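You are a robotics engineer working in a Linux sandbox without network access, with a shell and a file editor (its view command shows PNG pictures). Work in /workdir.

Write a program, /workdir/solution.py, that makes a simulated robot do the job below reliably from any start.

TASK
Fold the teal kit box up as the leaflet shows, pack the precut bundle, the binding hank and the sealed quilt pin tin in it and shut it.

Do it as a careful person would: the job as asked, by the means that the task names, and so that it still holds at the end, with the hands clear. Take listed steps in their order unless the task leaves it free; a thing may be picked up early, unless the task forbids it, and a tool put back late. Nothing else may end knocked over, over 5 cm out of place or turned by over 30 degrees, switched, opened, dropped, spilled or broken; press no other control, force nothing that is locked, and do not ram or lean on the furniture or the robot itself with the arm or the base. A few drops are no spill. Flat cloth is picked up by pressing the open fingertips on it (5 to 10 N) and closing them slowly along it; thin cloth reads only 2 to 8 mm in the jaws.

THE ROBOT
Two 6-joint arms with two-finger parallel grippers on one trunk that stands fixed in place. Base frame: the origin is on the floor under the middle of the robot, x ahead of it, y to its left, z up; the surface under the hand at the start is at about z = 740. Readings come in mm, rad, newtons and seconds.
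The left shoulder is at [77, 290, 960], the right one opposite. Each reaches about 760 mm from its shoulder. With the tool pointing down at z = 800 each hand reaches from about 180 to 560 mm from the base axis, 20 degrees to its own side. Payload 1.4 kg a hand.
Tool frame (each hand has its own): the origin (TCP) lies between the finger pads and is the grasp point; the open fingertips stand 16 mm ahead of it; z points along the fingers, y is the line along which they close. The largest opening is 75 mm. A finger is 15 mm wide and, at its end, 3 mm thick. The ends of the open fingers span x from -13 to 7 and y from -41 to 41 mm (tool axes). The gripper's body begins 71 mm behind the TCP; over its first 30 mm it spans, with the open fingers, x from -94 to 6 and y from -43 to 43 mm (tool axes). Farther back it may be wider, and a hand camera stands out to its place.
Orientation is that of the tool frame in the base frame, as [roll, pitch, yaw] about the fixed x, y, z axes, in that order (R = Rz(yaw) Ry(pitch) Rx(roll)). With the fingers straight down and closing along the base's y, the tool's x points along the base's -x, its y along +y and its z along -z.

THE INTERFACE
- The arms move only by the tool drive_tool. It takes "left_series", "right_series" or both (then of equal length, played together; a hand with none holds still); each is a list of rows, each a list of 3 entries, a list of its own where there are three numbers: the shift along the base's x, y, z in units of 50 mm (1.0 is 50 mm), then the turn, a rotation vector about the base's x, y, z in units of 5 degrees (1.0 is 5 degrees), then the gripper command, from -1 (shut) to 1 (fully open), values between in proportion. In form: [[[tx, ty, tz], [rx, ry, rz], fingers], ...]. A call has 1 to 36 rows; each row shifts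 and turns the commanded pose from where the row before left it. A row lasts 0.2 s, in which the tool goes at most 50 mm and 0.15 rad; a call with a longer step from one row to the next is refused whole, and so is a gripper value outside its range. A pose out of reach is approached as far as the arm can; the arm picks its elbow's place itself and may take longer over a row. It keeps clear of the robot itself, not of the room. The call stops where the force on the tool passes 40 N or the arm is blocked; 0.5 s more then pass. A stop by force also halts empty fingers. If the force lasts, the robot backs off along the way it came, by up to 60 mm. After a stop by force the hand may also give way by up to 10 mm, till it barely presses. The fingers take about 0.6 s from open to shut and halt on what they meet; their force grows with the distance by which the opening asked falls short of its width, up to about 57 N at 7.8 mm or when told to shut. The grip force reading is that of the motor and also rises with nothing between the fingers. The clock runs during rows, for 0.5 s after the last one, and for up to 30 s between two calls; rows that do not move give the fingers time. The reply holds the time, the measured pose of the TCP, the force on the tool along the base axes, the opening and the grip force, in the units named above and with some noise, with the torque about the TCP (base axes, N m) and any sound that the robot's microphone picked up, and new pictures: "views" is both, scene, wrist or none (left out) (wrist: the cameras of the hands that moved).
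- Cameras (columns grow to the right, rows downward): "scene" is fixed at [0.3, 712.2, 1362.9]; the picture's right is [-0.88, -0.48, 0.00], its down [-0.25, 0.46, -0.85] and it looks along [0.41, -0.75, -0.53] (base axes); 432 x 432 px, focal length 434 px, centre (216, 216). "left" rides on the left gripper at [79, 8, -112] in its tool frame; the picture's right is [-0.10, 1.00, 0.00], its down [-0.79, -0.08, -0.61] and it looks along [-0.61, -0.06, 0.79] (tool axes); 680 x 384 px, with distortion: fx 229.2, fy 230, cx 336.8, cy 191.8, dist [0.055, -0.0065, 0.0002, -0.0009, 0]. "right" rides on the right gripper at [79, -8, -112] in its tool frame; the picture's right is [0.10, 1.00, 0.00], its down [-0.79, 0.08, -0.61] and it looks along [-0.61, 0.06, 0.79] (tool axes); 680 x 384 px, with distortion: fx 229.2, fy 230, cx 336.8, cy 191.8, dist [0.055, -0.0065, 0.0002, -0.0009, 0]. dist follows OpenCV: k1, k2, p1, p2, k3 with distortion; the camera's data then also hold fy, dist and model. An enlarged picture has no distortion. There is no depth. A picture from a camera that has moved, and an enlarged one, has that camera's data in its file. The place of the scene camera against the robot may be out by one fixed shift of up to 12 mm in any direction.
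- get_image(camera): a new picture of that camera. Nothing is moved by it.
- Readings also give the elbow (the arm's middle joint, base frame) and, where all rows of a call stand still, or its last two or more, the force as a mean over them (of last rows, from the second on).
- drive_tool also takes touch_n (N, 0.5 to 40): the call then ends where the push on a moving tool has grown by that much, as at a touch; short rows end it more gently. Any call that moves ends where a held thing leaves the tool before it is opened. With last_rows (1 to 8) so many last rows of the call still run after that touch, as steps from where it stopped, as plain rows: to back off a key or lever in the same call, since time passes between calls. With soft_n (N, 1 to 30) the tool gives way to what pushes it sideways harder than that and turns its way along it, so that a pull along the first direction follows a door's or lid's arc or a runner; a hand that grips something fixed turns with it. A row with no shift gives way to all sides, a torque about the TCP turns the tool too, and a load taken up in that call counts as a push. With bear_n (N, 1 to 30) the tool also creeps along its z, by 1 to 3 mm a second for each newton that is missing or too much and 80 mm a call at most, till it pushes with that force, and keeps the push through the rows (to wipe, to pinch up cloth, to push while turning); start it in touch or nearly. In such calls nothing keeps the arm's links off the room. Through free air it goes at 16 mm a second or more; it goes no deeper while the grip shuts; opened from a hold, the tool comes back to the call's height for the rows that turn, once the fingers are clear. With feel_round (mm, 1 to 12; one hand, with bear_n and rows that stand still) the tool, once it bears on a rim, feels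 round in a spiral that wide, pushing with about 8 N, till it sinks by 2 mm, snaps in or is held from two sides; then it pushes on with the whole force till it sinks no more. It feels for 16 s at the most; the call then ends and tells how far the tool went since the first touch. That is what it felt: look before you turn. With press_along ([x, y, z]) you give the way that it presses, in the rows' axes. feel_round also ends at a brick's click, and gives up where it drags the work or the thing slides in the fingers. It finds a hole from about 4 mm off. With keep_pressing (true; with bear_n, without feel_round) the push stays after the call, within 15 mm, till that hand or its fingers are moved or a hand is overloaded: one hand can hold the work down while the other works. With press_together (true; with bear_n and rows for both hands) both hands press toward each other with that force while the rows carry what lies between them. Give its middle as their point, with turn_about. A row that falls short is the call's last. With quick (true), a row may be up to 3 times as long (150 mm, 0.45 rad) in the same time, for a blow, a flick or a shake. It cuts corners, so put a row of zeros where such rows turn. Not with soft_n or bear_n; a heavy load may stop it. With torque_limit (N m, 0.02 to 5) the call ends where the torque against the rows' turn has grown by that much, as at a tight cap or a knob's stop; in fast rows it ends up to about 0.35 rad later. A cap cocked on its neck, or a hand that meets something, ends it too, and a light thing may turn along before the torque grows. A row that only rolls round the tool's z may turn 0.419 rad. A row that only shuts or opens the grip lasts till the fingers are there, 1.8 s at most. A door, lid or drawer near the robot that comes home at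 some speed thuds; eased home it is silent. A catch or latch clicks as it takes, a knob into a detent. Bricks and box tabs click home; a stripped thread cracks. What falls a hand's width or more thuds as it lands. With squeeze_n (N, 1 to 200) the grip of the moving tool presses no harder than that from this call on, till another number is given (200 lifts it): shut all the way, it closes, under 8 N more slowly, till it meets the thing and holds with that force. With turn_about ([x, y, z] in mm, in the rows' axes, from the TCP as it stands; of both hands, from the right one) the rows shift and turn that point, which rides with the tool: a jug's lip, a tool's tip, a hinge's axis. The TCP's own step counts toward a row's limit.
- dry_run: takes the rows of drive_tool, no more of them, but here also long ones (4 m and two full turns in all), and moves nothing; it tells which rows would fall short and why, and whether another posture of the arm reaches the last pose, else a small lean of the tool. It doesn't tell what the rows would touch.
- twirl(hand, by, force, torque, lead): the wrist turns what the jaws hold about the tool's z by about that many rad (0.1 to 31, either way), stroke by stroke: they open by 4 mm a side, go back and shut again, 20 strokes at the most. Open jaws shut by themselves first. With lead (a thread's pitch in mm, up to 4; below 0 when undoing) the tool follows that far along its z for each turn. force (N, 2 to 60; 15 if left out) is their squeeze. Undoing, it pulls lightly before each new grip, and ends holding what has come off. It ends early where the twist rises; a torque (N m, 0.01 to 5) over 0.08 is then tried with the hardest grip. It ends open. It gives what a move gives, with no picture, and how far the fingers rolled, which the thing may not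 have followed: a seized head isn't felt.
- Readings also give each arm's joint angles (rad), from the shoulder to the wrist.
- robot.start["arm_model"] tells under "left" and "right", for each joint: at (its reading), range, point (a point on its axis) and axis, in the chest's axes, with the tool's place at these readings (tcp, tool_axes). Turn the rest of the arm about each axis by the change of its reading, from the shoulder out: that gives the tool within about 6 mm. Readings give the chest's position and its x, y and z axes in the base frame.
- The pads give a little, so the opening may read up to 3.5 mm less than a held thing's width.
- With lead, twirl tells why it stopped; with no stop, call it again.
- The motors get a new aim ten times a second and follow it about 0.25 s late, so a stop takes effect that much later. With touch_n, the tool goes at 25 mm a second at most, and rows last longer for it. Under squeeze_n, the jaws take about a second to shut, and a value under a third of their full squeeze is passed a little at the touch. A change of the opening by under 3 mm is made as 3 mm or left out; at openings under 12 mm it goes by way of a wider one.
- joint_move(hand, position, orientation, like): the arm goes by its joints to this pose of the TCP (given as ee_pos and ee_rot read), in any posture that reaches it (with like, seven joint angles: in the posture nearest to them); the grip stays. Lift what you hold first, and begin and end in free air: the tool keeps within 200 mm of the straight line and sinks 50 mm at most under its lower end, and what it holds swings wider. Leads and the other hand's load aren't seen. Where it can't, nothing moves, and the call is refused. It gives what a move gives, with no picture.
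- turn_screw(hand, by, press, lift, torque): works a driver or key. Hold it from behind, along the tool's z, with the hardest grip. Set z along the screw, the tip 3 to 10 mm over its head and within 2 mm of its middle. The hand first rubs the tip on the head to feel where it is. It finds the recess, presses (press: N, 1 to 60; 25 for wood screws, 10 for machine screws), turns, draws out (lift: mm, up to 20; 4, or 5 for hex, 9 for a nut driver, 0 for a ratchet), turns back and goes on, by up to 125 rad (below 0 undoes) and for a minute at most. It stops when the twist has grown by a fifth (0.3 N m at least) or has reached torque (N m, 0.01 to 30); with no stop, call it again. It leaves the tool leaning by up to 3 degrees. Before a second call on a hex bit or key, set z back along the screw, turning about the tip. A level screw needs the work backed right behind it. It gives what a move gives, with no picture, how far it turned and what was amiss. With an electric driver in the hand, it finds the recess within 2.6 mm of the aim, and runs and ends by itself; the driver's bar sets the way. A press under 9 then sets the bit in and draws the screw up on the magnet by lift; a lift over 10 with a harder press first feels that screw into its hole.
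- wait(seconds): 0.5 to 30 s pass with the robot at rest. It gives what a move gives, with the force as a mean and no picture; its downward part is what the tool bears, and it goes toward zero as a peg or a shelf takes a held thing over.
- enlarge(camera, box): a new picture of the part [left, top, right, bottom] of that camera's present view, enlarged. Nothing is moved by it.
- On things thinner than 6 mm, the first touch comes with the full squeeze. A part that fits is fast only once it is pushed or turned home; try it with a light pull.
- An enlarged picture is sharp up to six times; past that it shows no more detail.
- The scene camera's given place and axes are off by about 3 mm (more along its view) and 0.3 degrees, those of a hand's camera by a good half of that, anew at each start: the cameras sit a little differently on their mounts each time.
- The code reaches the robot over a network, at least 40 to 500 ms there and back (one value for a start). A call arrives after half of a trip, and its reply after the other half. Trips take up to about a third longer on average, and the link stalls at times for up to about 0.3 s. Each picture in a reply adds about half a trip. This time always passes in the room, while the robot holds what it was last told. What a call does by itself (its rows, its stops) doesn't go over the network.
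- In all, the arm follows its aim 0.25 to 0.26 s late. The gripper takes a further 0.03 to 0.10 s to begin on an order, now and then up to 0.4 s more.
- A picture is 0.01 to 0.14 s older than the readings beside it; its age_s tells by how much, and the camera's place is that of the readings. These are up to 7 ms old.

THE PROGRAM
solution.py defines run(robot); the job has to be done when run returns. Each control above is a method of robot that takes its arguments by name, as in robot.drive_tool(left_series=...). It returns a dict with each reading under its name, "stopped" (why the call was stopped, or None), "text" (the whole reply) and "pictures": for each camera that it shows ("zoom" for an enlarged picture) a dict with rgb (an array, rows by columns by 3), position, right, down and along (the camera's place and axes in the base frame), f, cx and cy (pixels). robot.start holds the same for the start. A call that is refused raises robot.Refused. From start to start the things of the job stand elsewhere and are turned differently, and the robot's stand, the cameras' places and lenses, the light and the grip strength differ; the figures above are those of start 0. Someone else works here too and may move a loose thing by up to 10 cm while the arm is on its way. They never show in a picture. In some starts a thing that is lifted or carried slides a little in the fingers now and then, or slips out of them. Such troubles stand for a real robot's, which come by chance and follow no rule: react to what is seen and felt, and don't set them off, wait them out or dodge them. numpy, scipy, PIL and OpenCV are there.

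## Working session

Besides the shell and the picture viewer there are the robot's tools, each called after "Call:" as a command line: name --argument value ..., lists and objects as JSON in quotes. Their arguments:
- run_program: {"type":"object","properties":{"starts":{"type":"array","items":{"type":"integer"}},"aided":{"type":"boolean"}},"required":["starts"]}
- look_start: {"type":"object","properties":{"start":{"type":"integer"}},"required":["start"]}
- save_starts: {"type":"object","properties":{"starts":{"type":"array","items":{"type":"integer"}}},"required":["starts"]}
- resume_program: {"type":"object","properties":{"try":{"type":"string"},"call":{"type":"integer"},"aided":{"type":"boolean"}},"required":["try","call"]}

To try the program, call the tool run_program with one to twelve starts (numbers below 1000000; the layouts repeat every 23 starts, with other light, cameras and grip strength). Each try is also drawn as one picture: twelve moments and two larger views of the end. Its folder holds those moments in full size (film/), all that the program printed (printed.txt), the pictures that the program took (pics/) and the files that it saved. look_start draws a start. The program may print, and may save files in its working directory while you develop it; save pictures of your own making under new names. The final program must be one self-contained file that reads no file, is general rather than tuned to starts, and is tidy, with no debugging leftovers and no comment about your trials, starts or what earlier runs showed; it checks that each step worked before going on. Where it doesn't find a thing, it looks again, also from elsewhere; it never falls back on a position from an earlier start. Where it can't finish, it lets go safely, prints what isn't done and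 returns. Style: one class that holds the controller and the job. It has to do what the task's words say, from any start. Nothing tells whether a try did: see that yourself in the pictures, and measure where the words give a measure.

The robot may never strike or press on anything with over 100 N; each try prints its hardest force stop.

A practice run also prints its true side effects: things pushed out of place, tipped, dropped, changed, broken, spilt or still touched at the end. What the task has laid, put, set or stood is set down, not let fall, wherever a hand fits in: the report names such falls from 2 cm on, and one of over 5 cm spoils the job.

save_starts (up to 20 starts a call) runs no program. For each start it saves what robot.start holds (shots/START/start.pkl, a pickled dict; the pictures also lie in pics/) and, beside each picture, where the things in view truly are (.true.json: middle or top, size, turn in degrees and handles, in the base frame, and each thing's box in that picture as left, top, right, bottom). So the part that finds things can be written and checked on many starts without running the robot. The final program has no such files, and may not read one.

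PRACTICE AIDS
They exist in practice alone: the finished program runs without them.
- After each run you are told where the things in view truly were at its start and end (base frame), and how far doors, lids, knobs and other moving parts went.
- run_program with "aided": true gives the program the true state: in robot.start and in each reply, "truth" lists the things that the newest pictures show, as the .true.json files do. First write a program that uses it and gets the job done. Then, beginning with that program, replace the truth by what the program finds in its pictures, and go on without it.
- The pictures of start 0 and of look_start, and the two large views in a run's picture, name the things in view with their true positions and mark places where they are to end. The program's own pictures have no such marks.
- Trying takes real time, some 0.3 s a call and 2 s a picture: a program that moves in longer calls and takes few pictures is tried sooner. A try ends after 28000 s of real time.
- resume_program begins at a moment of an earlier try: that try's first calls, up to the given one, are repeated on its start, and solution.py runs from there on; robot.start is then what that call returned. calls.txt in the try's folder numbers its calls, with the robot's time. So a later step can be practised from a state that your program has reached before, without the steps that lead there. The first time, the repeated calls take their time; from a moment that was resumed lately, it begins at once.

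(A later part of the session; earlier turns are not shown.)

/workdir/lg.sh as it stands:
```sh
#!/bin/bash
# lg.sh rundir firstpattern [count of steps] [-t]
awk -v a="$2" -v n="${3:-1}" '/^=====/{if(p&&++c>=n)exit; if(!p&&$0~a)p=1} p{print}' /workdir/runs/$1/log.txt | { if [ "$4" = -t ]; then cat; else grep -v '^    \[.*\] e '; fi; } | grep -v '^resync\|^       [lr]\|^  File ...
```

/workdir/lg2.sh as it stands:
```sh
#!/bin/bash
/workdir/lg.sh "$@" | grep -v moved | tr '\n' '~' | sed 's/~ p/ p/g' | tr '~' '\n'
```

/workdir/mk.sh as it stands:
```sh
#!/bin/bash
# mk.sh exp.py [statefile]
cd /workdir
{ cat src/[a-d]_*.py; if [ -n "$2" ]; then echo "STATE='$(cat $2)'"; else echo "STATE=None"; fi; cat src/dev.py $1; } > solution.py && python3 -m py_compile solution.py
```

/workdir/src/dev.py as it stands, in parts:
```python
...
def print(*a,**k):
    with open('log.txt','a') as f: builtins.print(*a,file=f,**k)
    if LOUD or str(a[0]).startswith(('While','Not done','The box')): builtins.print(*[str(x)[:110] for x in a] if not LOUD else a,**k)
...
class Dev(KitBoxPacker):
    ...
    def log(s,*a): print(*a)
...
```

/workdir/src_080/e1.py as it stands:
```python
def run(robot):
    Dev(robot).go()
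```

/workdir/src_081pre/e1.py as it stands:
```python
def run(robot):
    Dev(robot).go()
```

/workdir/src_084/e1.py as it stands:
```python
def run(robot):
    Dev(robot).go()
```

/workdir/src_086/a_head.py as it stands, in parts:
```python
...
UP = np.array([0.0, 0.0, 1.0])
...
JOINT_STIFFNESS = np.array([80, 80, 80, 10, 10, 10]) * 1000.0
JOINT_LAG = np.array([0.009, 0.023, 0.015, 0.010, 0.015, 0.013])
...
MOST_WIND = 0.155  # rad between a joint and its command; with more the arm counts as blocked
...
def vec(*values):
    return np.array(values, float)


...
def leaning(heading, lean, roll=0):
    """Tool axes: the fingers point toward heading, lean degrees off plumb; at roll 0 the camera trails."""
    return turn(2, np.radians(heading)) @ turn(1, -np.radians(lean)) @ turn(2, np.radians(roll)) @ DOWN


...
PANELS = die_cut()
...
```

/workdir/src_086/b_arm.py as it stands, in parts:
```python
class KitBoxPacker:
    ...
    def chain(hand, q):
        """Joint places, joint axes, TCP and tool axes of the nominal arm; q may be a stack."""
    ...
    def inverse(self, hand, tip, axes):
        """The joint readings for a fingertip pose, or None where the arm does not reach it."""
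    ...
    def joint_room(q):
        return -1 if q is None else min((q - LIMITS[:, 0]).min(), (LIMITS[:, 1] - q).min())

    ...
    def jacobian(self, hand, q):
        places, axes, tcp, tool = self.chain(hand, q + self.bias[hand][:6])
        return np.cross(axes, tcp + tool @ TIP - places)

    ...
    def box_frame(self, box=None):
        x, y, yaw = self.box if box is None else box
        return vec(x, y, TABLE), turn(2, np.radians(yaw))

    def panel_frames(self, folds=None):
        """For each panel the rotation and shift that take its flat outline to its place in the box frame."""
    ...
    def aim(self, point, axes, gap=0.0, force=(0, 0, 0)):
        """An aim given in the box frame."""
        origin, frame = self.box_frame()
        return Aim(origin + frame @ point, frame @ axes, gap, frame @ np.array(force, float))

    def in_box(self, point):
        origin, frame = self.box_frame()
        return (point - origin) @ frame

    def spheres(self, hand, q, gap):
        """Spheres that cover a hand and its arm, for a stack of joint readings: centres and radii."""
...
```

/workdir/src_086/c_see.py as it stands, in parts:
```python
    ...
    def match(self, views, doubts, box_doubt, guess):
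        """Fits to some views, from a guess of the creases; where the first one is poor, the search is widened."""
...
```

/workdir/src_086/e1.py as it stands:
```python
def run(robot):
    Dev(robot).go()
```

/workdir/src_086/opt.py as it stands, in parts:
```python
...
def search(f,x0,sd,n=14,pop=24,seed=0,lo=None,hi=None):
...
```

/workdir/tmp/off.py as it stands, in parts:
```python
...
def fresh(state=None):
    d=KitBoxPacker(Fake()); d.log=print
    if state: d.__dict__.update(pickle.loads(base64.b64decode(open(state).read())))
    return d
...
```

```bash
cd /workdir; cat > tmp/sides2.py <<'E'
import re,glob,sys
for f in sorted(sum([glob.glob(f'runs/{r}_start*/log.txt') for r in sys.argv[1:]],[])):
    t=open(f).read(); st={}; on=False; out=[]; tag=None
    for l in t.split('\n'):
        if l.startswith('====='):
            if out: print(f[5:-8],' | '.join(out)); out=[]
            on='roll the right' in l
        if not l.startswith('look'):
            for k,v in re.findall(r'\b(back|front|[lr]t|[lr]i|[lr]o|[lr][fb]e)=(-?\d+)(?![\d/])',l): st[k]=v
        if tag and on:
            out.append(f"{tag} b{st.get('back')} f{st.get('front')} e{st.get('rbe')}/{st.get('rfe')} {st.get('ro')}/{st.get('rt')}/{st.get('ri')}")
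        m=re.match(r'(upright|down|up|low|pinch) ',l); tag=m and m[1][:3]
E
python3 tmp/sides2.py 080 086
```

```text
080_start0 upr b85 f90 e92/92 0/None/None | dow b80 f86 e92/92 10/6/5 | up b80 f90 e92/92 86/6/5 | low b84 f90 e92/92 90/88/68 | pin b84 f90 e90/90 90/78/103
080_start13 upr b87 f90 e90/89 None/2/None | dow b83 f87 e90/89 7/4/4 | up b83 f91 e90/89 82/7/6 | low b85 f91 e90/89 90/94/61 | pin b85 f91 e90/89 90/70/109
080_start14 upr b85 f89 e97/88 -0/2/None | dow b81 f86 e97/88 8/4/4 | up b81 f90 e97/88 84/6/6 | low b81 f90 e92/90 90/72/84 | pin b82 f90 e90/90 90/70/110
080_start17 upr b90 f89 e98/94 None/2/2 | dow b84 f87 e98/94 9/6/5 | up b84 f90 e98/94 87/6/5 | low b84 f90 e93/94 90/90/67 | pin b84 f90 e90/90 90/70/110
080_start9 upr b84 f92 e94/92 None/2/None | dow b80 f87 e94/92 9/5/4 | up b80 f90 e94/92 85/5/4 | low b84 f90 e92/92 90/87/68 | pin b84 f90 e90/90 90/69/109
086_start1 upr b92 f91 e98/90 None/2/2 | dow b89 f87 e98/90 11/6/6 | up b89 f90 e98/90 87/6/6 | low b89 f90 e93/90 90/99/56 | pin b89 f90 e90/90 90/70/109
086_start10 upr b89 f91 e95/90 None/None/None | dow b85 f87 e95/90 12/6/6 | up b85 f90 e95/90 87/6/6 | low b85 f90 e93/90 90/97/62 | pin b85 f90 e90/90 90/70/110
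086_start12 upr b92 f90 e97/88 None/2/None | dow b89 f86 e97/88 7/4/4 | up b89 f90 e97/88 84/6/6 | low b89 f90 e93/90 90/99/58 | pin b89 f90 e90/90 90/70/109
086_start16 upr b92 f90 e92/90 None/None/None | dow b88 f87 e92/90 10/6/5 | up b87 f90 e92/90 86/6/5 | low b87 f90 e92/90 90/99/58 | pin b87 f90 e90/90 90/70/109
086_start3 upr b86 f92 e97/94 0/None/None | dow b84 f87 e97/94 10/6/5 | up b84 f90 e97/94 85/6/5 | low b86 f90 e92/90 90/98/58 | pin b86 f90 e90/90 90/69/109
086_start4 upr b86 f92 e98/93 None/None/None | dow b82 f87 e98/93 10/6/5 | up b82 f90 e98/93 85/6/5 | low b82 f90 e93/93 90/78/78 | pin b82 f90 e90/90 90/70/110
086_start5 upr b87 f90 e96/91 None/2/2 | dow b81 f86 e96/91 11/6/5 | up b81 f90 e96/91 87/6/5 | low b81 f90 e93/91 90/71/88 | pin b83 f90 e90/90 90/71/111
086_start6 upr b92 f89 e91/86 None/None/None | dow b90 f87 e91/86 8/4/4 | up b90 f92 e91/89 84/4/4 | low b90 f92 e91/89 88/76/84 | pin b90 f92 e91/89 88/69/111
```

```bash
cd /workdir; ./lg2.sh 086_start5 'roll the right' 1 -t | head -60
```

```text
===== roll the right wall @345 t=671 p83
 [84 79 39] e [0.7 -4.5 -3.8] F1.5+0.0 [0 0 0] [-44 -64 30]
 [84 71 42] e [0.9 -0.2 -1.6] F1.5+-0.5 [-1 1 3] [-44 -64 30]
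 [84 62 43] e [1.4 4.2 2 ] F1.5+-0.5 [-2 1 4] [-44 -64 30]
 [84 62 43] e [1 1 -0.8] F1.5+0.2 [-2 1 3] [-44 -64 30]
upright r p=[85 63 43] err=[2.9 -0.2 -3.8] F=[-0 -1.7 -0.1] w=0.0 p84 [453 5 -90] 4 front=90 back=87 lid=-11 rfe=91 rw=-12
free r p=[125 82 60] err=[0.8 2.5 -1.3] F=[0 0 0] w=0.0 p85 [453 6 -90] front=86 back=81 rw=-1
down r p=[199 1 5] err=[-2.9 -1.6 -1 ] F=[-1 0 0] w=0.0 p86 [456 8 -89] lbe=-33 ro=11 rt=6 ri=5
 [203 3 25] e [-0.8 2.7 3.3] F1.0+0.0 [0 0 0] [-47 -61 30]
 [194 3 50] e [1.7 3.2 0.9] F1.1+-0.6 [-0 -1 -0] [-47 -61 30]
 [180 3 66] e [1.9 3 1.3] F1.2+-0.6 [-1 -3 -1] [-48 -61 30]
 [165 3 73] e [-2 -1.4 0.7] F1.3+-0.5 [-2 -4 -2] [-47 -61 30]
 [147 3 73] e [-1.7 -2.6 1.4] F1.5+-0.9 [-2 -4 -1] [-47 -61 30]
 [125 3 75] e [-1.3 -4.7 -4.5] F1.8+-1.2 [-2 -2 -1] [-47 -61 30]
up r p=[125 0 71] err=[1.5 -0.1 -2.7] F=[-0.6 0 0 ] w=72.0 p87 [456 8 -89] front=90 ro=87
 [112 3 76] e [-4 -5.8 -2.3] F2.5+0.0 [0 0 0] [-45 -59 31]
 [100 3 73] e [-1.4 1.9 1.8] F2.8+-1.1 [-0 2 2] [-45 -59 31]
 [89 3 66] e [-1.8 1.7 0.3] F3.5+-1.2 [0 0 1] [-45 -59 30]
 [78 6 58] e [-1.2 2.7 6.5] F3.4+-1.5 [1 -2 -0] [-45 -59 30]
 [76 10 47] e [-1.5 2 0.9] F3.6+-0.5 [2 0 -0] [-45 -59 30]
low r p=[83 18 22] err=[-4.4 0.1 0.2] F=[-0.5 0 -0.5] w=29.9 p88 [456 8 -89] rbe=93 ro=90 rt=71 ri=88
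pinch r p=[93 19 24] err=[-0.1 1.4 0.5] F=[0 0 2.5] w=8.6 p89 [456 8 -89] 1 back=83 rfe=90 rbe=90 ri=111
width 8.6 8.6 33.4
press [-3.1, -1.4, 12.9] r p=[92 18 20] err=[-2.2 -0.5 2.8] F=[-0 1.8 -6 ] w=8.6 p90 [456 8 -89] 
press [-11.2, -2.2, 22.2] r p=[92 16 17] err=[-2.2 -1.7 4.9] F=[-0 3.6 -12 ] w=8.6 p91 [456 8 -89] 
press [-13.3, -3.2, 28.2] r p=[93 14 13] err=[-1.6 -3.6 4.1] F=[0 5.4 -18 ] w=8.6 p92 [456 8 -89] 
press [-17.0, -4.0, 31.2] r p=[93 15 11] err=[-1.2 -3.4 7.1] F=[-0 7.2 -24 ] w=8.6 p93 [456 8 -89] 
press [-1.4, 2.5, 6.8] r p=[87 28 23] err=[-7.5 -0.8 2.6] F=[0 0.3 -1 ] w=29.5 p94 [456 8 -89] ro=88 rt=62 ri=97
press [-5.1, 1.8, 16.7] r p=[84 28 20] err=[-10.1 -0.9 5.1] F=[0 2.7 -9 ] w=29.5 p95 [456 8 -89] rt=81 ri=77
press [-11.1, -0.4, 25.9] r p=[84 27 17] err=[-10.6 -1.8 9.1] F=[0 5.4 -18 ] w=29.5 p96 [456 8 -89] rt=87 ri=70
 seen 99/127 118/139 [1.8 1.6 0.4 1.4 6.3 6.5 3.2] []
look p97 [458.7 3.3 -89.9] [2.7 -3.7 0.1] back=88/82 lid=-16/-11 tuck=7/0 rw=-10/-1 ro=92/52 rt=111/47 ri=127/65
```

```bash
cd /workdir; for s in 7 21 3; do echo "#### $s"; ./lg2.sh 086_start$s 'fold the back wall' 1 -t | head -32; done
```

```text
#### 7
===== fold the back wall up @147 t=287 p47
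 seen 163/186 [1.9 1.9 0.3] []
look p48 [461.6 -25.6 -32.6] [4.6 -0.6 0.4] 
 [-81 115 28] e [-0.3 -1.1 -0.8] F0.3+0.0 [0 0 0] [-81 -26 4]
 [-79 108 37] e [-2 -1 -1.6] F0.6+0.0 [0 1 0] [-81 -26 4]
 [-77 99 44] e [-2.1 0.2 -2.5] F1.5+0.1 [1 2 1] [-80 -26 4]
 [-75 89 50] e [2.4 0.2 2.6] F2.5+0.3 [3 2 2] [-79 -26 4]
 [-73 79 53] e [0.6 2.7 2.8] F3.0+0.2 [1 2 1] [-79 -26 4]
 [-72 69 54] e [-3 -8.8 1.9] F3.4+0.5 [1 1 -1] [-79 -26 4]
 [-70 58 53] e [-7.5 -9.8 -4.5] F3.9+-0.9 [1 1 -2] [-78 -26 4]
 [-67 49 52] e [-6.8 -2.7 -8.1] F4.3+-2.4 [3 1 1] [-77 -27 4]
 [-64 39 50] e [-2.5 1.4 -5.4] F4.7+-3.2 [5 -1 5] [-74 -28 4]
 [-61 30 45] e [-1.9 1.8 -1 ] F5.2+-3.4 [6 -2 8] [-72 -28 4]
 [-59 23 39] e [5.7 2.6 5.3] F5.6+-3.3 [7 -3 9] [-71 -29 4]
 [-56 16 31] e [15.6 9.9 10 ] F6.0+-2.1 [7 -2 8] [-71 -30 3]
 [-56 16 31] e [14.4 9.2 8.8] F6.0+1.0 [5 -3 9] [-71 -30 4]
 [-56 16 31] e [15.1 8.1 7.9] F6.0+3.9 [2 -5 10] [-71 -30 4]
 [-56 16 31] e [5.9 -1 10.6] F6.0+6.0 [-1 -7 10] [-71 -30 4]
 [-55 11 23] e [9.1 11.2 -5.9] F9.5+0.0 [0 0 0] [-71 -30 4]
 [-55 8 13] e [-9.8 9.7 -9.9] F10.1+-0.5 [-7 -7 2] [-71 -30 4]
 [-55 8 13] e [-8.8 7 -9.3] F10.1+-2.5 [-4 -12 3] [-71 -30 4]
 [-55 8 13] e [-5 -0.5 -5.2] F10.1+-4.5 [-3 -14 3] [-71 -30 3]
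 [-55 8 13] e [-3.1 -4 -3.3] F10.1+-5.7 [-3 -13 3] [-71 -30 4]
over l p=[-58 4 10] err=[-0.4 9.2 -6.7] F=[0 -0.6 -4.4] w=0.0 p49 [408 -102 -89] back=20 lid=71 lw=49 lo=0 ro=0?
 seen 42/289 46/268 [2.7 2.4 0.4 2.4 3.7 8 2.8 6.3] ['back', 'left back ear', 'right back ear']
 seen 77/545 66/477 [1.7 1.6 0.4 1.6 2.3 8 1.9 12 ] ['back', 'left back ear', 'right back ear']
 seen 119/785 108/712 [1.6 1.4 0.3 2.1 3 8 2 11.7] ['back', 'left back ear', 'right back ear']
 seen 148/1003 178/1007 [2.3 1.9 0.3 2.3 3 8 2.4 7.4] ['back', 'left back ear', 'right back ear']
While trying to fold the back wall up: the box is not to be made out in the pictures.
 at look:937 < look:1799 < finish_back_wall:1171
 seen 19/478 22/418 [2.1 3.8 0.6 7.4 2.8 3.4 5.7 8.7 9 3.7 4.5 7.7 8 8.6 9 5.3 9 9 9 ] []
 seen 83/876 124/1045 [1.4 1.6 0.3 3.7 4.2 5.2 3.4 9 9 9 2.6 6.5 6.3 4.7 9 9 3.5 7.1 6.8] []
#### 21
===== fold the back wall up @176 t=355 p55
 seen 148/153 [2 2 0.3] []
look p56 [459.7 -32.8 -33.1] [-3.3 -1.8 -0.1] rfe=-5/1
 [-80 113 30] e [-1.7 -0.5 -3 ] F0.3+0.0 [0 0 0] [-80 -27 3]
 [-78 106 39] e [-3.6 -1.5 -2.5] F0.6+0.3 [1 1 1] [-80 -27 3]
 [-76 97 45] e [-2.1 0.1 -2.8] F1.5+0.5 [3 2 2] [-79 -27 3]
 [-75 87 50] e [0.8 -2 3 ] F2.4+0.7 [4 3 3] [-79 -27 3]
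 [-73 77 53] e [-3.2 -6.2 0.5] F3.0+0.3 [3 3 2] [-78 -28 3]
 [-71 67 54] e [-5.9 -6.1 -2.4] F3.5+-0.6 [5 3 3] [-78 -28 3]
 [-69 57 53] e [-3.8 -3.2 -3.8] F4.0+-1.5 [7 3 4] [-76 -28 3]
 [-67 48 52] e [-4.1 -1 -4.7] F4.4+-2.1 [8 3 6] [-75 -28 3]
 [-64 38 49] e [0.5 0.9 -1.1] F4.8+-2.5 [10 2 9] [-74 -29 3]
 [-61 30 45] e [-0.5 2.7 1.5] F5.2+-2.4 [9 1 10] [-72 -30 3]
 [-59 22 38] e [6.4 4.7 4.6] F5.6+-1.9 [11 1 10] [-71 -30 3]
 [-56 16 31] e [15.1 9.3 8.3] F6.0+-0.5 [11 1 10] [-72 -30 3]
 [-56 16 31] e [15.3 8.4 7.6] F6.0+2.3 [8 -1 10] [-72 -30 3]
 [-56 16 31] e [16.7 8.5 3.2] F6.0+4.8 [4 -2 10] [-72 -30 3]
 [-56 16 31] e [8.9 0.1 6.9] F6.0+6.0 [-2 -5 10] [-72 -30 3]
 [-55 11 22] e [14 13.1 -0.8] F9.5+0.0 [0 0 0] [-72 -30 3]
 [-55 8 13] e [-7.4 7.7 -10.8] F10.1+0.8 [-7 -7 2] [-72 -30 3]
 [-55 8 13] e [-6.9 8 -10.4] F10.1+-1.5 [-5 -10 3] [-72 -30 3]
 [-55 8 13] e [-4.8 2.8 -7.4] F10.1+-3.8 [-4 -13 3] [-72 -30 3]
 [-55 8 13] e [-4.4 0.7 -6.2] F10.1+-5.4 [-3 -13 4] [-72 -30 3]
over l p=[-59 9 7] err=[-1 13.7 -9.7] F=[-0 -0.6 -4.7] w=0.0 p57 [412 -107 -87] back=16 lid=72 lw=51 lo=0 ro=0
 seen 57/266 55/263 [2.4 2.2 0.4 2.7 3.8 8 2.4 1.5] ['back', 'left back ear']
 seen 109/548 96/466 [1.9 1.8 0.3 1.8 2.7 8 1.9 11.1] ['back', 'left back ear', 'right back ear']
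 seen 120/800 204/789 [1.5 1.5 0.3 1.2 1.7 7.9 1.3 1.1] ['back', 'left back ear', 'right back ear']
 seen 184/932 210/878 [1.4 1.4 0.3 0.7 0.9 4.7 1.8 2.6] ['back', 'left back ear']
While trying to fold the back wall up: the box is not to be made out in the pictures.
 at look:937 < look:1799 < finish_back_wall:1171
 seen 54/385 47/482 [2.5 2.1 0.5 5.7 4.2 5 8 9 6 9 4.6 6.9 7 4.9 9 5.8 4.7 7.9 8 ] []
 seen 162/865 183/971 [1.2 1.3 0.3 4.1 1.3 1.6 1.8 3.6 2.4 1.2 1.4 6.3 6.1 3.5 9 9 2.8 6.6 7.1] []
#### 3
===== fold the back wall up @205 t=434 p59
 seen 165/174 [2.1 1.8 0.3] []
look p60 [460.5 -30.8 -31.9] [0.5 1.2 1.1] 
 [-81 115 28] e [-2.4 -1.6 -2 ] F0.3+0.0 [0 0 0] [-83 -28 2]
 [-79 108 37] e [-4.1 -1.5 -4.1] F0.6+0.1 [1 1 1] [-83 -28 2]
 [-77 99 44] e [-0.9 1.2 -1.9] F1.5+0.5 [4 3 2] [-82 -29 2]
 [-75 89 50] e [1.4 0.4 2.6] F2.5+0.8 [4 3 3] [-82 -29 3]
 [-73 79 53] e [0.8 1.2 1.8] F3.0+0.7 [3 3 1] [-82 -29 3]
 [-72 69 54] e [-1.4 -0.2 -1.1] F3.4+0.8 [3 2 0] [-82 -30 2]
 [-70 58 53] e [-2.8 -4.8 1 ] F3.9+0.7 [4 2 1] [-82 -30 1]
 [-67 49 52] e [8.4 -4.4 6.1] F4.3+0.0 [4 2 -0] [-82 -30 1]
 [-64 39 50] e [2.2 0.4 -2.3] F4.7+-0.4 [-2 4 -4] [-82 -30 1]
 [-61 30 45] e [-0.5 -1.5 -2 ] F5.2+-0.5 [-4 3 -3] [-82 -30 1]
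 [-59 23 39] e [-4.1 0.8 -0.8] F5.6+-1.0 [-5 3 -2] [-82 -30 2]
 [-56 16 31] e [-7 4.5 3.1] F6.0+-1.0 [-2 2 -2] [-82 -30 2]
 [-56 16 31] e [-6.9 2.6 1.4] F6.0+0.2 [5 1 -1] [-82 -30 2]
 [-55 11 23] e [-8.1 5.9 7.2] F9.5+0.0 [0 0 0] [-82 -30 2]
 [-55 8 13] e [-9.3 6.6 11 ] F10.1+2.2 [10 -3 1] [-82 -30 2]
 [-55 8 13] e [-10.6 4.4 4.1] F10.1+4.8 [14 -3 1] [-82 -30 2]
 [-55 8 13] e [-10.8 4.4 3.7] F10.1+5.9 [14 -3 2] [-82 -30 2]
 [-55 8 13] e [-10.7 4.3 3.3] F10.1+6.8 [14 -3 2] [-81 -29 2]
over l p=[-66 13 17] err=[-24.4 7.5 1.1] F=[0 -2.1 -16.8] w=0.0 p61 [457 -52 -44] back=161 lid=-24 lbe=-77 rbe=-77
 seen 102/296 136/196 [2.1 2 0.3 3.8 7 8 12 6.7] ['left back ear', 'right back ear']
 seen 486/540 [1.5 1.3 0.2 0.8 1.1 0.6 1 1.1] []
look p63 [459.7 -49.2 -43.3] [2.7 2.8 0.7] back=92/94 lid=-6/-8 lbe=-30/-32 lw=2/1 rbe=-38/-77
```

```bash
cd /workdir; ./mk.sh src/e1.py; cat tmp/off.py | head -40; for s in 1 2 3 4 5 6 7 8 10 12 16 21; do echo -n "$s: "; ./lg2.sh 086_start$s 'fold the back wall' 1 | grep -m2 'look\|>>' | cut -c1-130 | tr '\n' ' '; echo; done; ./lg2.sh 086_start2 'fold the back wall' 2 | cut -c1-200 | head -12; grep -m3 '>>.*reach' runs/086_start2/log.txt
```

```text
import sys,glob,pickle,base64
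src=''.join(open(f).read() for f in sorted(glob.glob('/workdir/src/[a-d]_*.py')))
exec(src)
np.set_printoptions(precision=1,suppress=True,linewidth=200)
class Fake:
    start=pickle.load(open('/workdir/shots/19/start.pkl','rb'))
def fresh(state=None):
    d=KitBoxPacker(Fake()); d.log=print
    if state: d.__dict__.update(pickle.loads(base64.b64decode(open(state).read())))
    return d
from PIL import Image
def load(d,f):
    D=pickle.load(open(f,'rb')); d.reading=D['reading']; d.__dict__.update({k:D[k] for k in ('bias','lead','mounts','gap') if k in D and 'lead' in D}); return D,d.view('scene' if D['cam']=='zoom' else D['cam'],D['pic'])
def overlay(d,v,box,folds,k=1):
    im=cv2.resize(v.rgb,None,fx=k,fy=k); A,S=d.placed_panels(box,folds); h=cv2.resize(v.hidden,None,fx=k,fy=k)>0; im[h]=im[h]*.6+vec(60,0,60)
    for p,a,s,z in zip(PANELS.values(),A,S,d.faces_seen(v,A,S)):
        u,dep=project(v,p.outline@a[:,:2].T+s+z*a[:,2])
        if dep.min()>15: cv2.polylines(im,[np.round(((u+.5)*k-.5)*8).astype('i4')],True,(255,255,0),1,cv2.LINE_AA,3)
    for u in d.match_rim(v,A,S,3)[2]: cv2.circle(im,tuple(np.round((u+.5)*k-.5).astype(int).tolist()),1,(255,0,0),-1)
    return im
def sheet(ims,cols=2,w=None):
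    if w: ims=[cv2.resize(i,(w,i.shape[0]*w//i.shape[1]),interpolation=cv2.INTER_AREA) for i in ims]
    H=max(i.shape[0] for i in ims); ims=[np.pad(i,((0,H-i.shape[0]),(0,0),(0,0))) for i in ims]
    while len(ims)%cols: ims.append(ims[0]*0)
    Image.fromarray(np.vstack([np.hstack(ims[i:i+cols]) for i in range(0,len(ims),cols)])).save('/workdir/tmp/a.png')
1: look p62 [458.8 -31.4 -31.5] [-3.2 -8.4 -0.5] rw=10/0 look p67 [456.5 -50.5 -43.4] [-2.5 -7.5 -0.4] back=92/91 lid=-10/-9 lbe=-30/-30 lw=-1/-1 rbe=-36/-76 
2:  >> ["right hand out of reach, approached as far as the arm can: row 4 (row 4: the arm would meet the robot's body; short by 9.0 m look p73 [443 -24.2 -33.9] [1 -2.2 0.1]  
3: look p60 [460.5 -30.8 -31.9] [0.5 1.2 1.1]  look p63 [459.7 -49.2 -43.3] [2.7 2.8 0.7] back=92/94 lid=-6/-8 lbe=-30/-32 lw=2/1 rbe=-38/-77 
4: look p56 [460.9 -31.1 -31.8] [-1.1 -1.1 0.2]  look p60 [459.5 -49.1 -43 ] [0.5 -0.1 1 ] back=92/91 lid=-9/-8 lbe=-29/-29 lw=-1/-1 rbe=-35/-75 
5: look p70 [462.6 -39.7 -32.5] [0.6 -2.7 -0.5]  look p73 [459.2 -59.2 -44.6] [1.2 -1.2 -0.6] back=92/91 lid=-10/-9 lbe=-29/-30 lw=-1/-1 rbe=-36/-77 
6: look p73 [458.8 -25.3 -32.3] [-3.2 1.7 -0.3]  look p77 [455.9 -46.4 -44.7] [-3.1 1.6 0.3] back=93/92 lid=-9/-8 lbe=-28/-29 lw=2/2 rbe=-36/0 
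7: look p48 [461.6 -25.6 -32.6] [4.6 -0.6 0.4]   at look:937 < look:1799 < finish_back_wall:1171 
8: look p54 [456.8 -25.6 -32.2] [9.8 -7.6 -0.2]   at look:937 < look:1799 < finish_back_wall:1171 
10:  >> ["right hand out of reach, approached as far as the arm can: row 6 (row 6: the arm would meet the robot's body; short by 3.0 m  >> ["right hand out of reach, approached as far as the arm can: row 1 (row 1: the arm would meet the robot's body; short by 3.0 m 
12: look p54 [456.1 -30.3 -33.2] [-4.9 3.7 0.8]  look p57 [455.4 -48.4 -44.3] [-2.6 3.6 0.7] back=91/91 lid=-9/-8 lbe=-30/-29 lw=1/1 rbe=-35/-76 
16: look p47 [460.9 -23.5 -32.6] [-0.1 -6.5 0.4]  look p51 [458.6 -41.8 -44 ] [0.6 -5.8 0 ] back=88/88 lid=-7/-7 lbe=-25/-27 lw=2/0 rbe=-33/-73 
21: look p56 [459.7 -32.8 -33.1] [-3.3 -1.8 -0.1] rfe=-5/1  at look:937 < look:1799 < finish_back_wall:1171 
===== fold the back wall up @231 t=518 p71
 >> ["right hand out of reach, approached as far as the arm can: row 4 (row 4: the arm would meet the robot's body; short by 9.0 mm and 0.03
While trying to fold the back wall up: a move was cut short (out of reach).
 at play:346 < move:377 < hold:1017 < finish_back_wall:1159
 seen 368/392 [1.3 1.3 0.2 1.2 1.1 1.4 1.5 2.5 1.3 1.2 1.7 6.5 6.3 1.1 1.1 1.8 1.2 5.8 5.9] []
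look p73 [443 -24.2 -33.9] [1 -2.2 0.1] 
===== fold the back wall up @244 t=563 p73
 >> ["right hand out of reach, approached as far as the arm can: row 4 (row 4: the arm would meet the robot's body; short by 17.0 mm and 0.0
While trying to fold the back wall up: a move was cut short (out of reach).
 at play:346 < move:377 < hold:1017 < finish_back_wall:1159
 >> ["right hand out of reach, approached as far as the arm can: row 1 (row 1: the arm would meet the robot's body; short by 6.0 mm and 0.0 
 seen 338/343 [1.6 1.3 0.2 1 1.2 1.6 2.6 2.1 2.2 2.9 1.2 6.1 6.1 1.2 1.2 1.1 1.5 6.2 6.1] []
  >> ["right hand out of reach, approached as far as the arm can: row 4 (row 4: the arm would meet the robot's body; short by 9.0 mm and 0.035 rad)"]
  >> ["right hand out of reach, approached as far as the arm can: row 4 (row 4: the arm would meet the robot's body; short by 17.0 mm and 0.052 rad)"]
  >> ["right hand out of reach, approached as far as the arm can: row 1 (row 1: the arm would meet the robot's body; short by 6.0 mm and 0.0 rad)"]
```

```bash
cd /workdir; cat > tmp/x1.py <<'E'
import sys; sys.path.insert(0,'/workdir/tmp')
from off import *
import zlib
def st(f):
    d=fresh(); d.__dict__.update(pickle.loads(zlib.decompress(base64.b64decode(open(f).read())))); d.clutter=d.clutter.astype(np.float32); return d
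def plat(d,pt,ax,force,hz=.25):
    a=d.aim(vec(*pt,3),ax); q=d.inverse('right',a.tip,a.axes)
    if q is None: return None
    F=d.box_frame()[1]@(force*(hz*ax[:,2]*(1,1,0)-UP)); w=d.jacobian('right',q)@F/JOINT_STIFFNESS
    qc=q+w/max(1,(np.abs(w)/(MOST_WIND-JOINT_LAG)).max())
    P,A,_,_=d.chain('right',qc)
    c,r=d.spheres('right',(qc-d.bias['right'][:6])[None],0); c=c[0]
    return P[2].round(),P[3].round(),np.abs(w/(MOST_WIND-JOINT_LAG)).max().round(2),d.joint_room(q).round(2)
if __name__=='__main__':
  for s,k in ((2,231),(10,None),(1,None),(12,None),(7,147),(8,177),(16,None),(6,None)):
    L=open(f'/workdir/runs/086_start{s}/log.txt').read(); import re
    k=re.search(r'fold the back wall up @(\d+)',L)[1]
    d=st(f'/workdir/runs/086_start{s}/state_{k}.txt')
    print(s,k,d.box,plat(d,(-80,-27),leaning(92,54,89),9.5))
E
python3 tmp/x1.py; grep '>>' runs/086_start10/log.txt | head -5
```

```text
2 231 [448.2 -20.5 -35.4] (array([ 201., -138., 1139.]), array([ 197., -143.,  887.]), np.float64(1.19), np.float64(0.34))
10 186 [459.6 -25.8 -33.5] (array([ 208., -148., 1141.]), array([ 203., -152.,  889.]), np.float64(1.2), np.float64(0.34))
1 221 [461.8 -29.3 -32.3] (array([ 215., -154., 1140.]), array([ 218., -151.,  888.]), np.float64(1.2), np.float64(0.37))
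12 172 [456.8 -31.  -33.4] (array([ 211., -150., 1140.]), array([ 210., -151.,  888.]), np.float64(1.2), np.float64(0.34))
7 147 [462.4 -25.4 -32.7] (array([ 217., -154., 1138.]), array([ 219., -152.,  886.]), np.float64(1.2), np.float64(0.29))
8 177 [457.1 -25.3 -32.4] (array([ 207., -146., 1140.]), array([ 207., -146.,  888.]), np.float64(1.2), np.float64(0.35))
16 141 [459.8 -23.8 -33. ] (array([ 215., -149., 1137.]), array([ 217., -147.,  884.]), np.float64(1.2), np.float64(0.4))
6 244 [457.5 -25.4 -32.4] (array([ 215., -154., 1140.]), array([ 213., -155.,  888.]), np.float64(1.2), np.float64(0.33))
  >> ['stopped in row 4 (right hand): the force on the tool passed its limit at 40 N (the readings are from after the stop); the commanded pose is now the measured one']
  >> ["right hand out of reach, approached as far as the arm can: row 6 (row 6: the arm would meet the robot's body; short by 3.0 mm and 0.017 rad)"]
  >> ["right hand out of reach, approached as far as the arm can: row 1 (row 1: the arm would meet the robot's body; short by 3.0 mm and 0.0 rad)"]
  >> ['heard: click, click']
  >> ['heard: click, click']
```

```bash
cd /workdir; cat > tmp/x2.py <<'E'
import sys; sys.path.insert(0,'/workdir/tmp')
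from x1 import *
d=st('/workdir/runs/086_start12/state_172.txt'); d.box=vec(456,-25,-32); d.bias={h:b*0 for h,b in d.bias.items()}
d.fold=dict.fromkeys(PANELS,0.); d.fold['front']=15
def sweep(q):
    c,r=d.spheres('right',q[None],0); c=d.in_box(c[0]); out=[]
    for b in (110,125,140,150,161):
        for lid in range(0,-80,-2):
            F=d.panel_frames({'back':b,'lid':lid,'tuck':0}); m=99
            for n in ('lid','tuck','left wing','right wing'):
                ax,sh=F[n]; o=PANELS[n].outline; fl=(c-sh)@ax
                be=np.maximum(np.maximum(vec(*o.min(0),0)-fl,fl-vec(*o.max(0),3)),0); m=min(m,(np.linalg.norm(be,axis=-1)-r).min())
            if m>-3: break
        out.append(lid)
    return out
for x,y,h,l,ro,hz in [(-80,-27,92,54,89,.25),(-68,-27,92,54,89,.35),(-58,-27,92,54,89,.35),(-68,-27,100,54,89,.35),(-68,-27,100,50,89,.35),(-68,-27,92,50,89,.35),(-68,-27,92,46,89,.35),(-62,-20,92,50,89,.35),(-62,-34,92,50,89,.35),(-68,-27,84,50,89,.35),(-68,-27,108,50,89,.35),(-68,-27,92,50,60,.35),(-68,-27,92,50,105,.35),(-68,-27,100,50,105,.35)]:
    ax=leaning(h,l,ro); p=plat(d,(x,y),ax,11.5,hz)
    if p is None: print(x,y,h,l,ro,None); continue
    a=d.aim(vec(x,y,3),ax); q=d.inverse('right',a.tip,a.axes)
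    print(x,y,h,l,ro,hz,'J4',p[1],'gap %.0f'%np.hypot(p[1][0]-170,max(p[1][2]-857,0)),'F %.1f'%(11.5/max(1,p[2])),'room',p[3],'lid',sweep(q))
E
python3 tmp/x2.py
```

```text
-80 -27 92 54 89 0.25 J4 [ 214. -155.  888.] gap 54 F 7.9 room 0.33 lid [0, 0, 0, -8, -26]
-68 -27 92 54 89 0.35 J4 [ 223. -159.  888.] gap 61 F 8.5 room 0.3 lid [0, 0, -8, -20, -26]
-58 -27 92 54 89 0.35 J4 [ 230. -162.  888.] gap 68 F 8.5 room 0.28 lid [0, 0, -8, -20, -32]
-68 -27 100 54 89 0.35 J4 [ 237. -168.  891.] gap 75 F 8.6 room 0.16 lid [0, 0, -8, -20, -30]
-68 -27 100 50 89 0.35 J4 [ 243. -159.  903.] gap 86 F 9.3 room 0.14 lid [0, 0, -12, -24, -36]
-68 -27 92 50 89 0.35 J4 [ 229. -150.  901.] gap 74 F 9.1 room 0.29 lid [0, 0, -12, -24, -36]
-68 -27 92 46 89 0.35 J4 [ 236. -141.  912.] gap 86 F 9.9 room 0.28 lid [0, 0, -18, -30, -42]
-62 -20 92 50 89 0.35 J4 [ 238. -147.  900.] gap 80 F 9.1 room 0.28 lid [0, 0, -16, -28, -42]
-62 -34 92 50 89 0.35 J4 [ 230. -158.  901.] gap 74 F 9.1 room 0.27 lid [0, 0, -10, -22, -26]
-68 -27 84 50 89 0.35 J4 [ 219. -138.  899.] gap 65 F 9.3 room 0.43 lid [0, 0, 0, -14, -32]
-68 -27 108 50 89 None
-68 -27 92 50 60 0.35 J4 [ 241. -141.  915.] gap 92 F 10.4 room 0.59 lid [0, 0, -18, -32, -48]
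-68 -27 92 50 105 None
-68 -27 100 50 105 None
```

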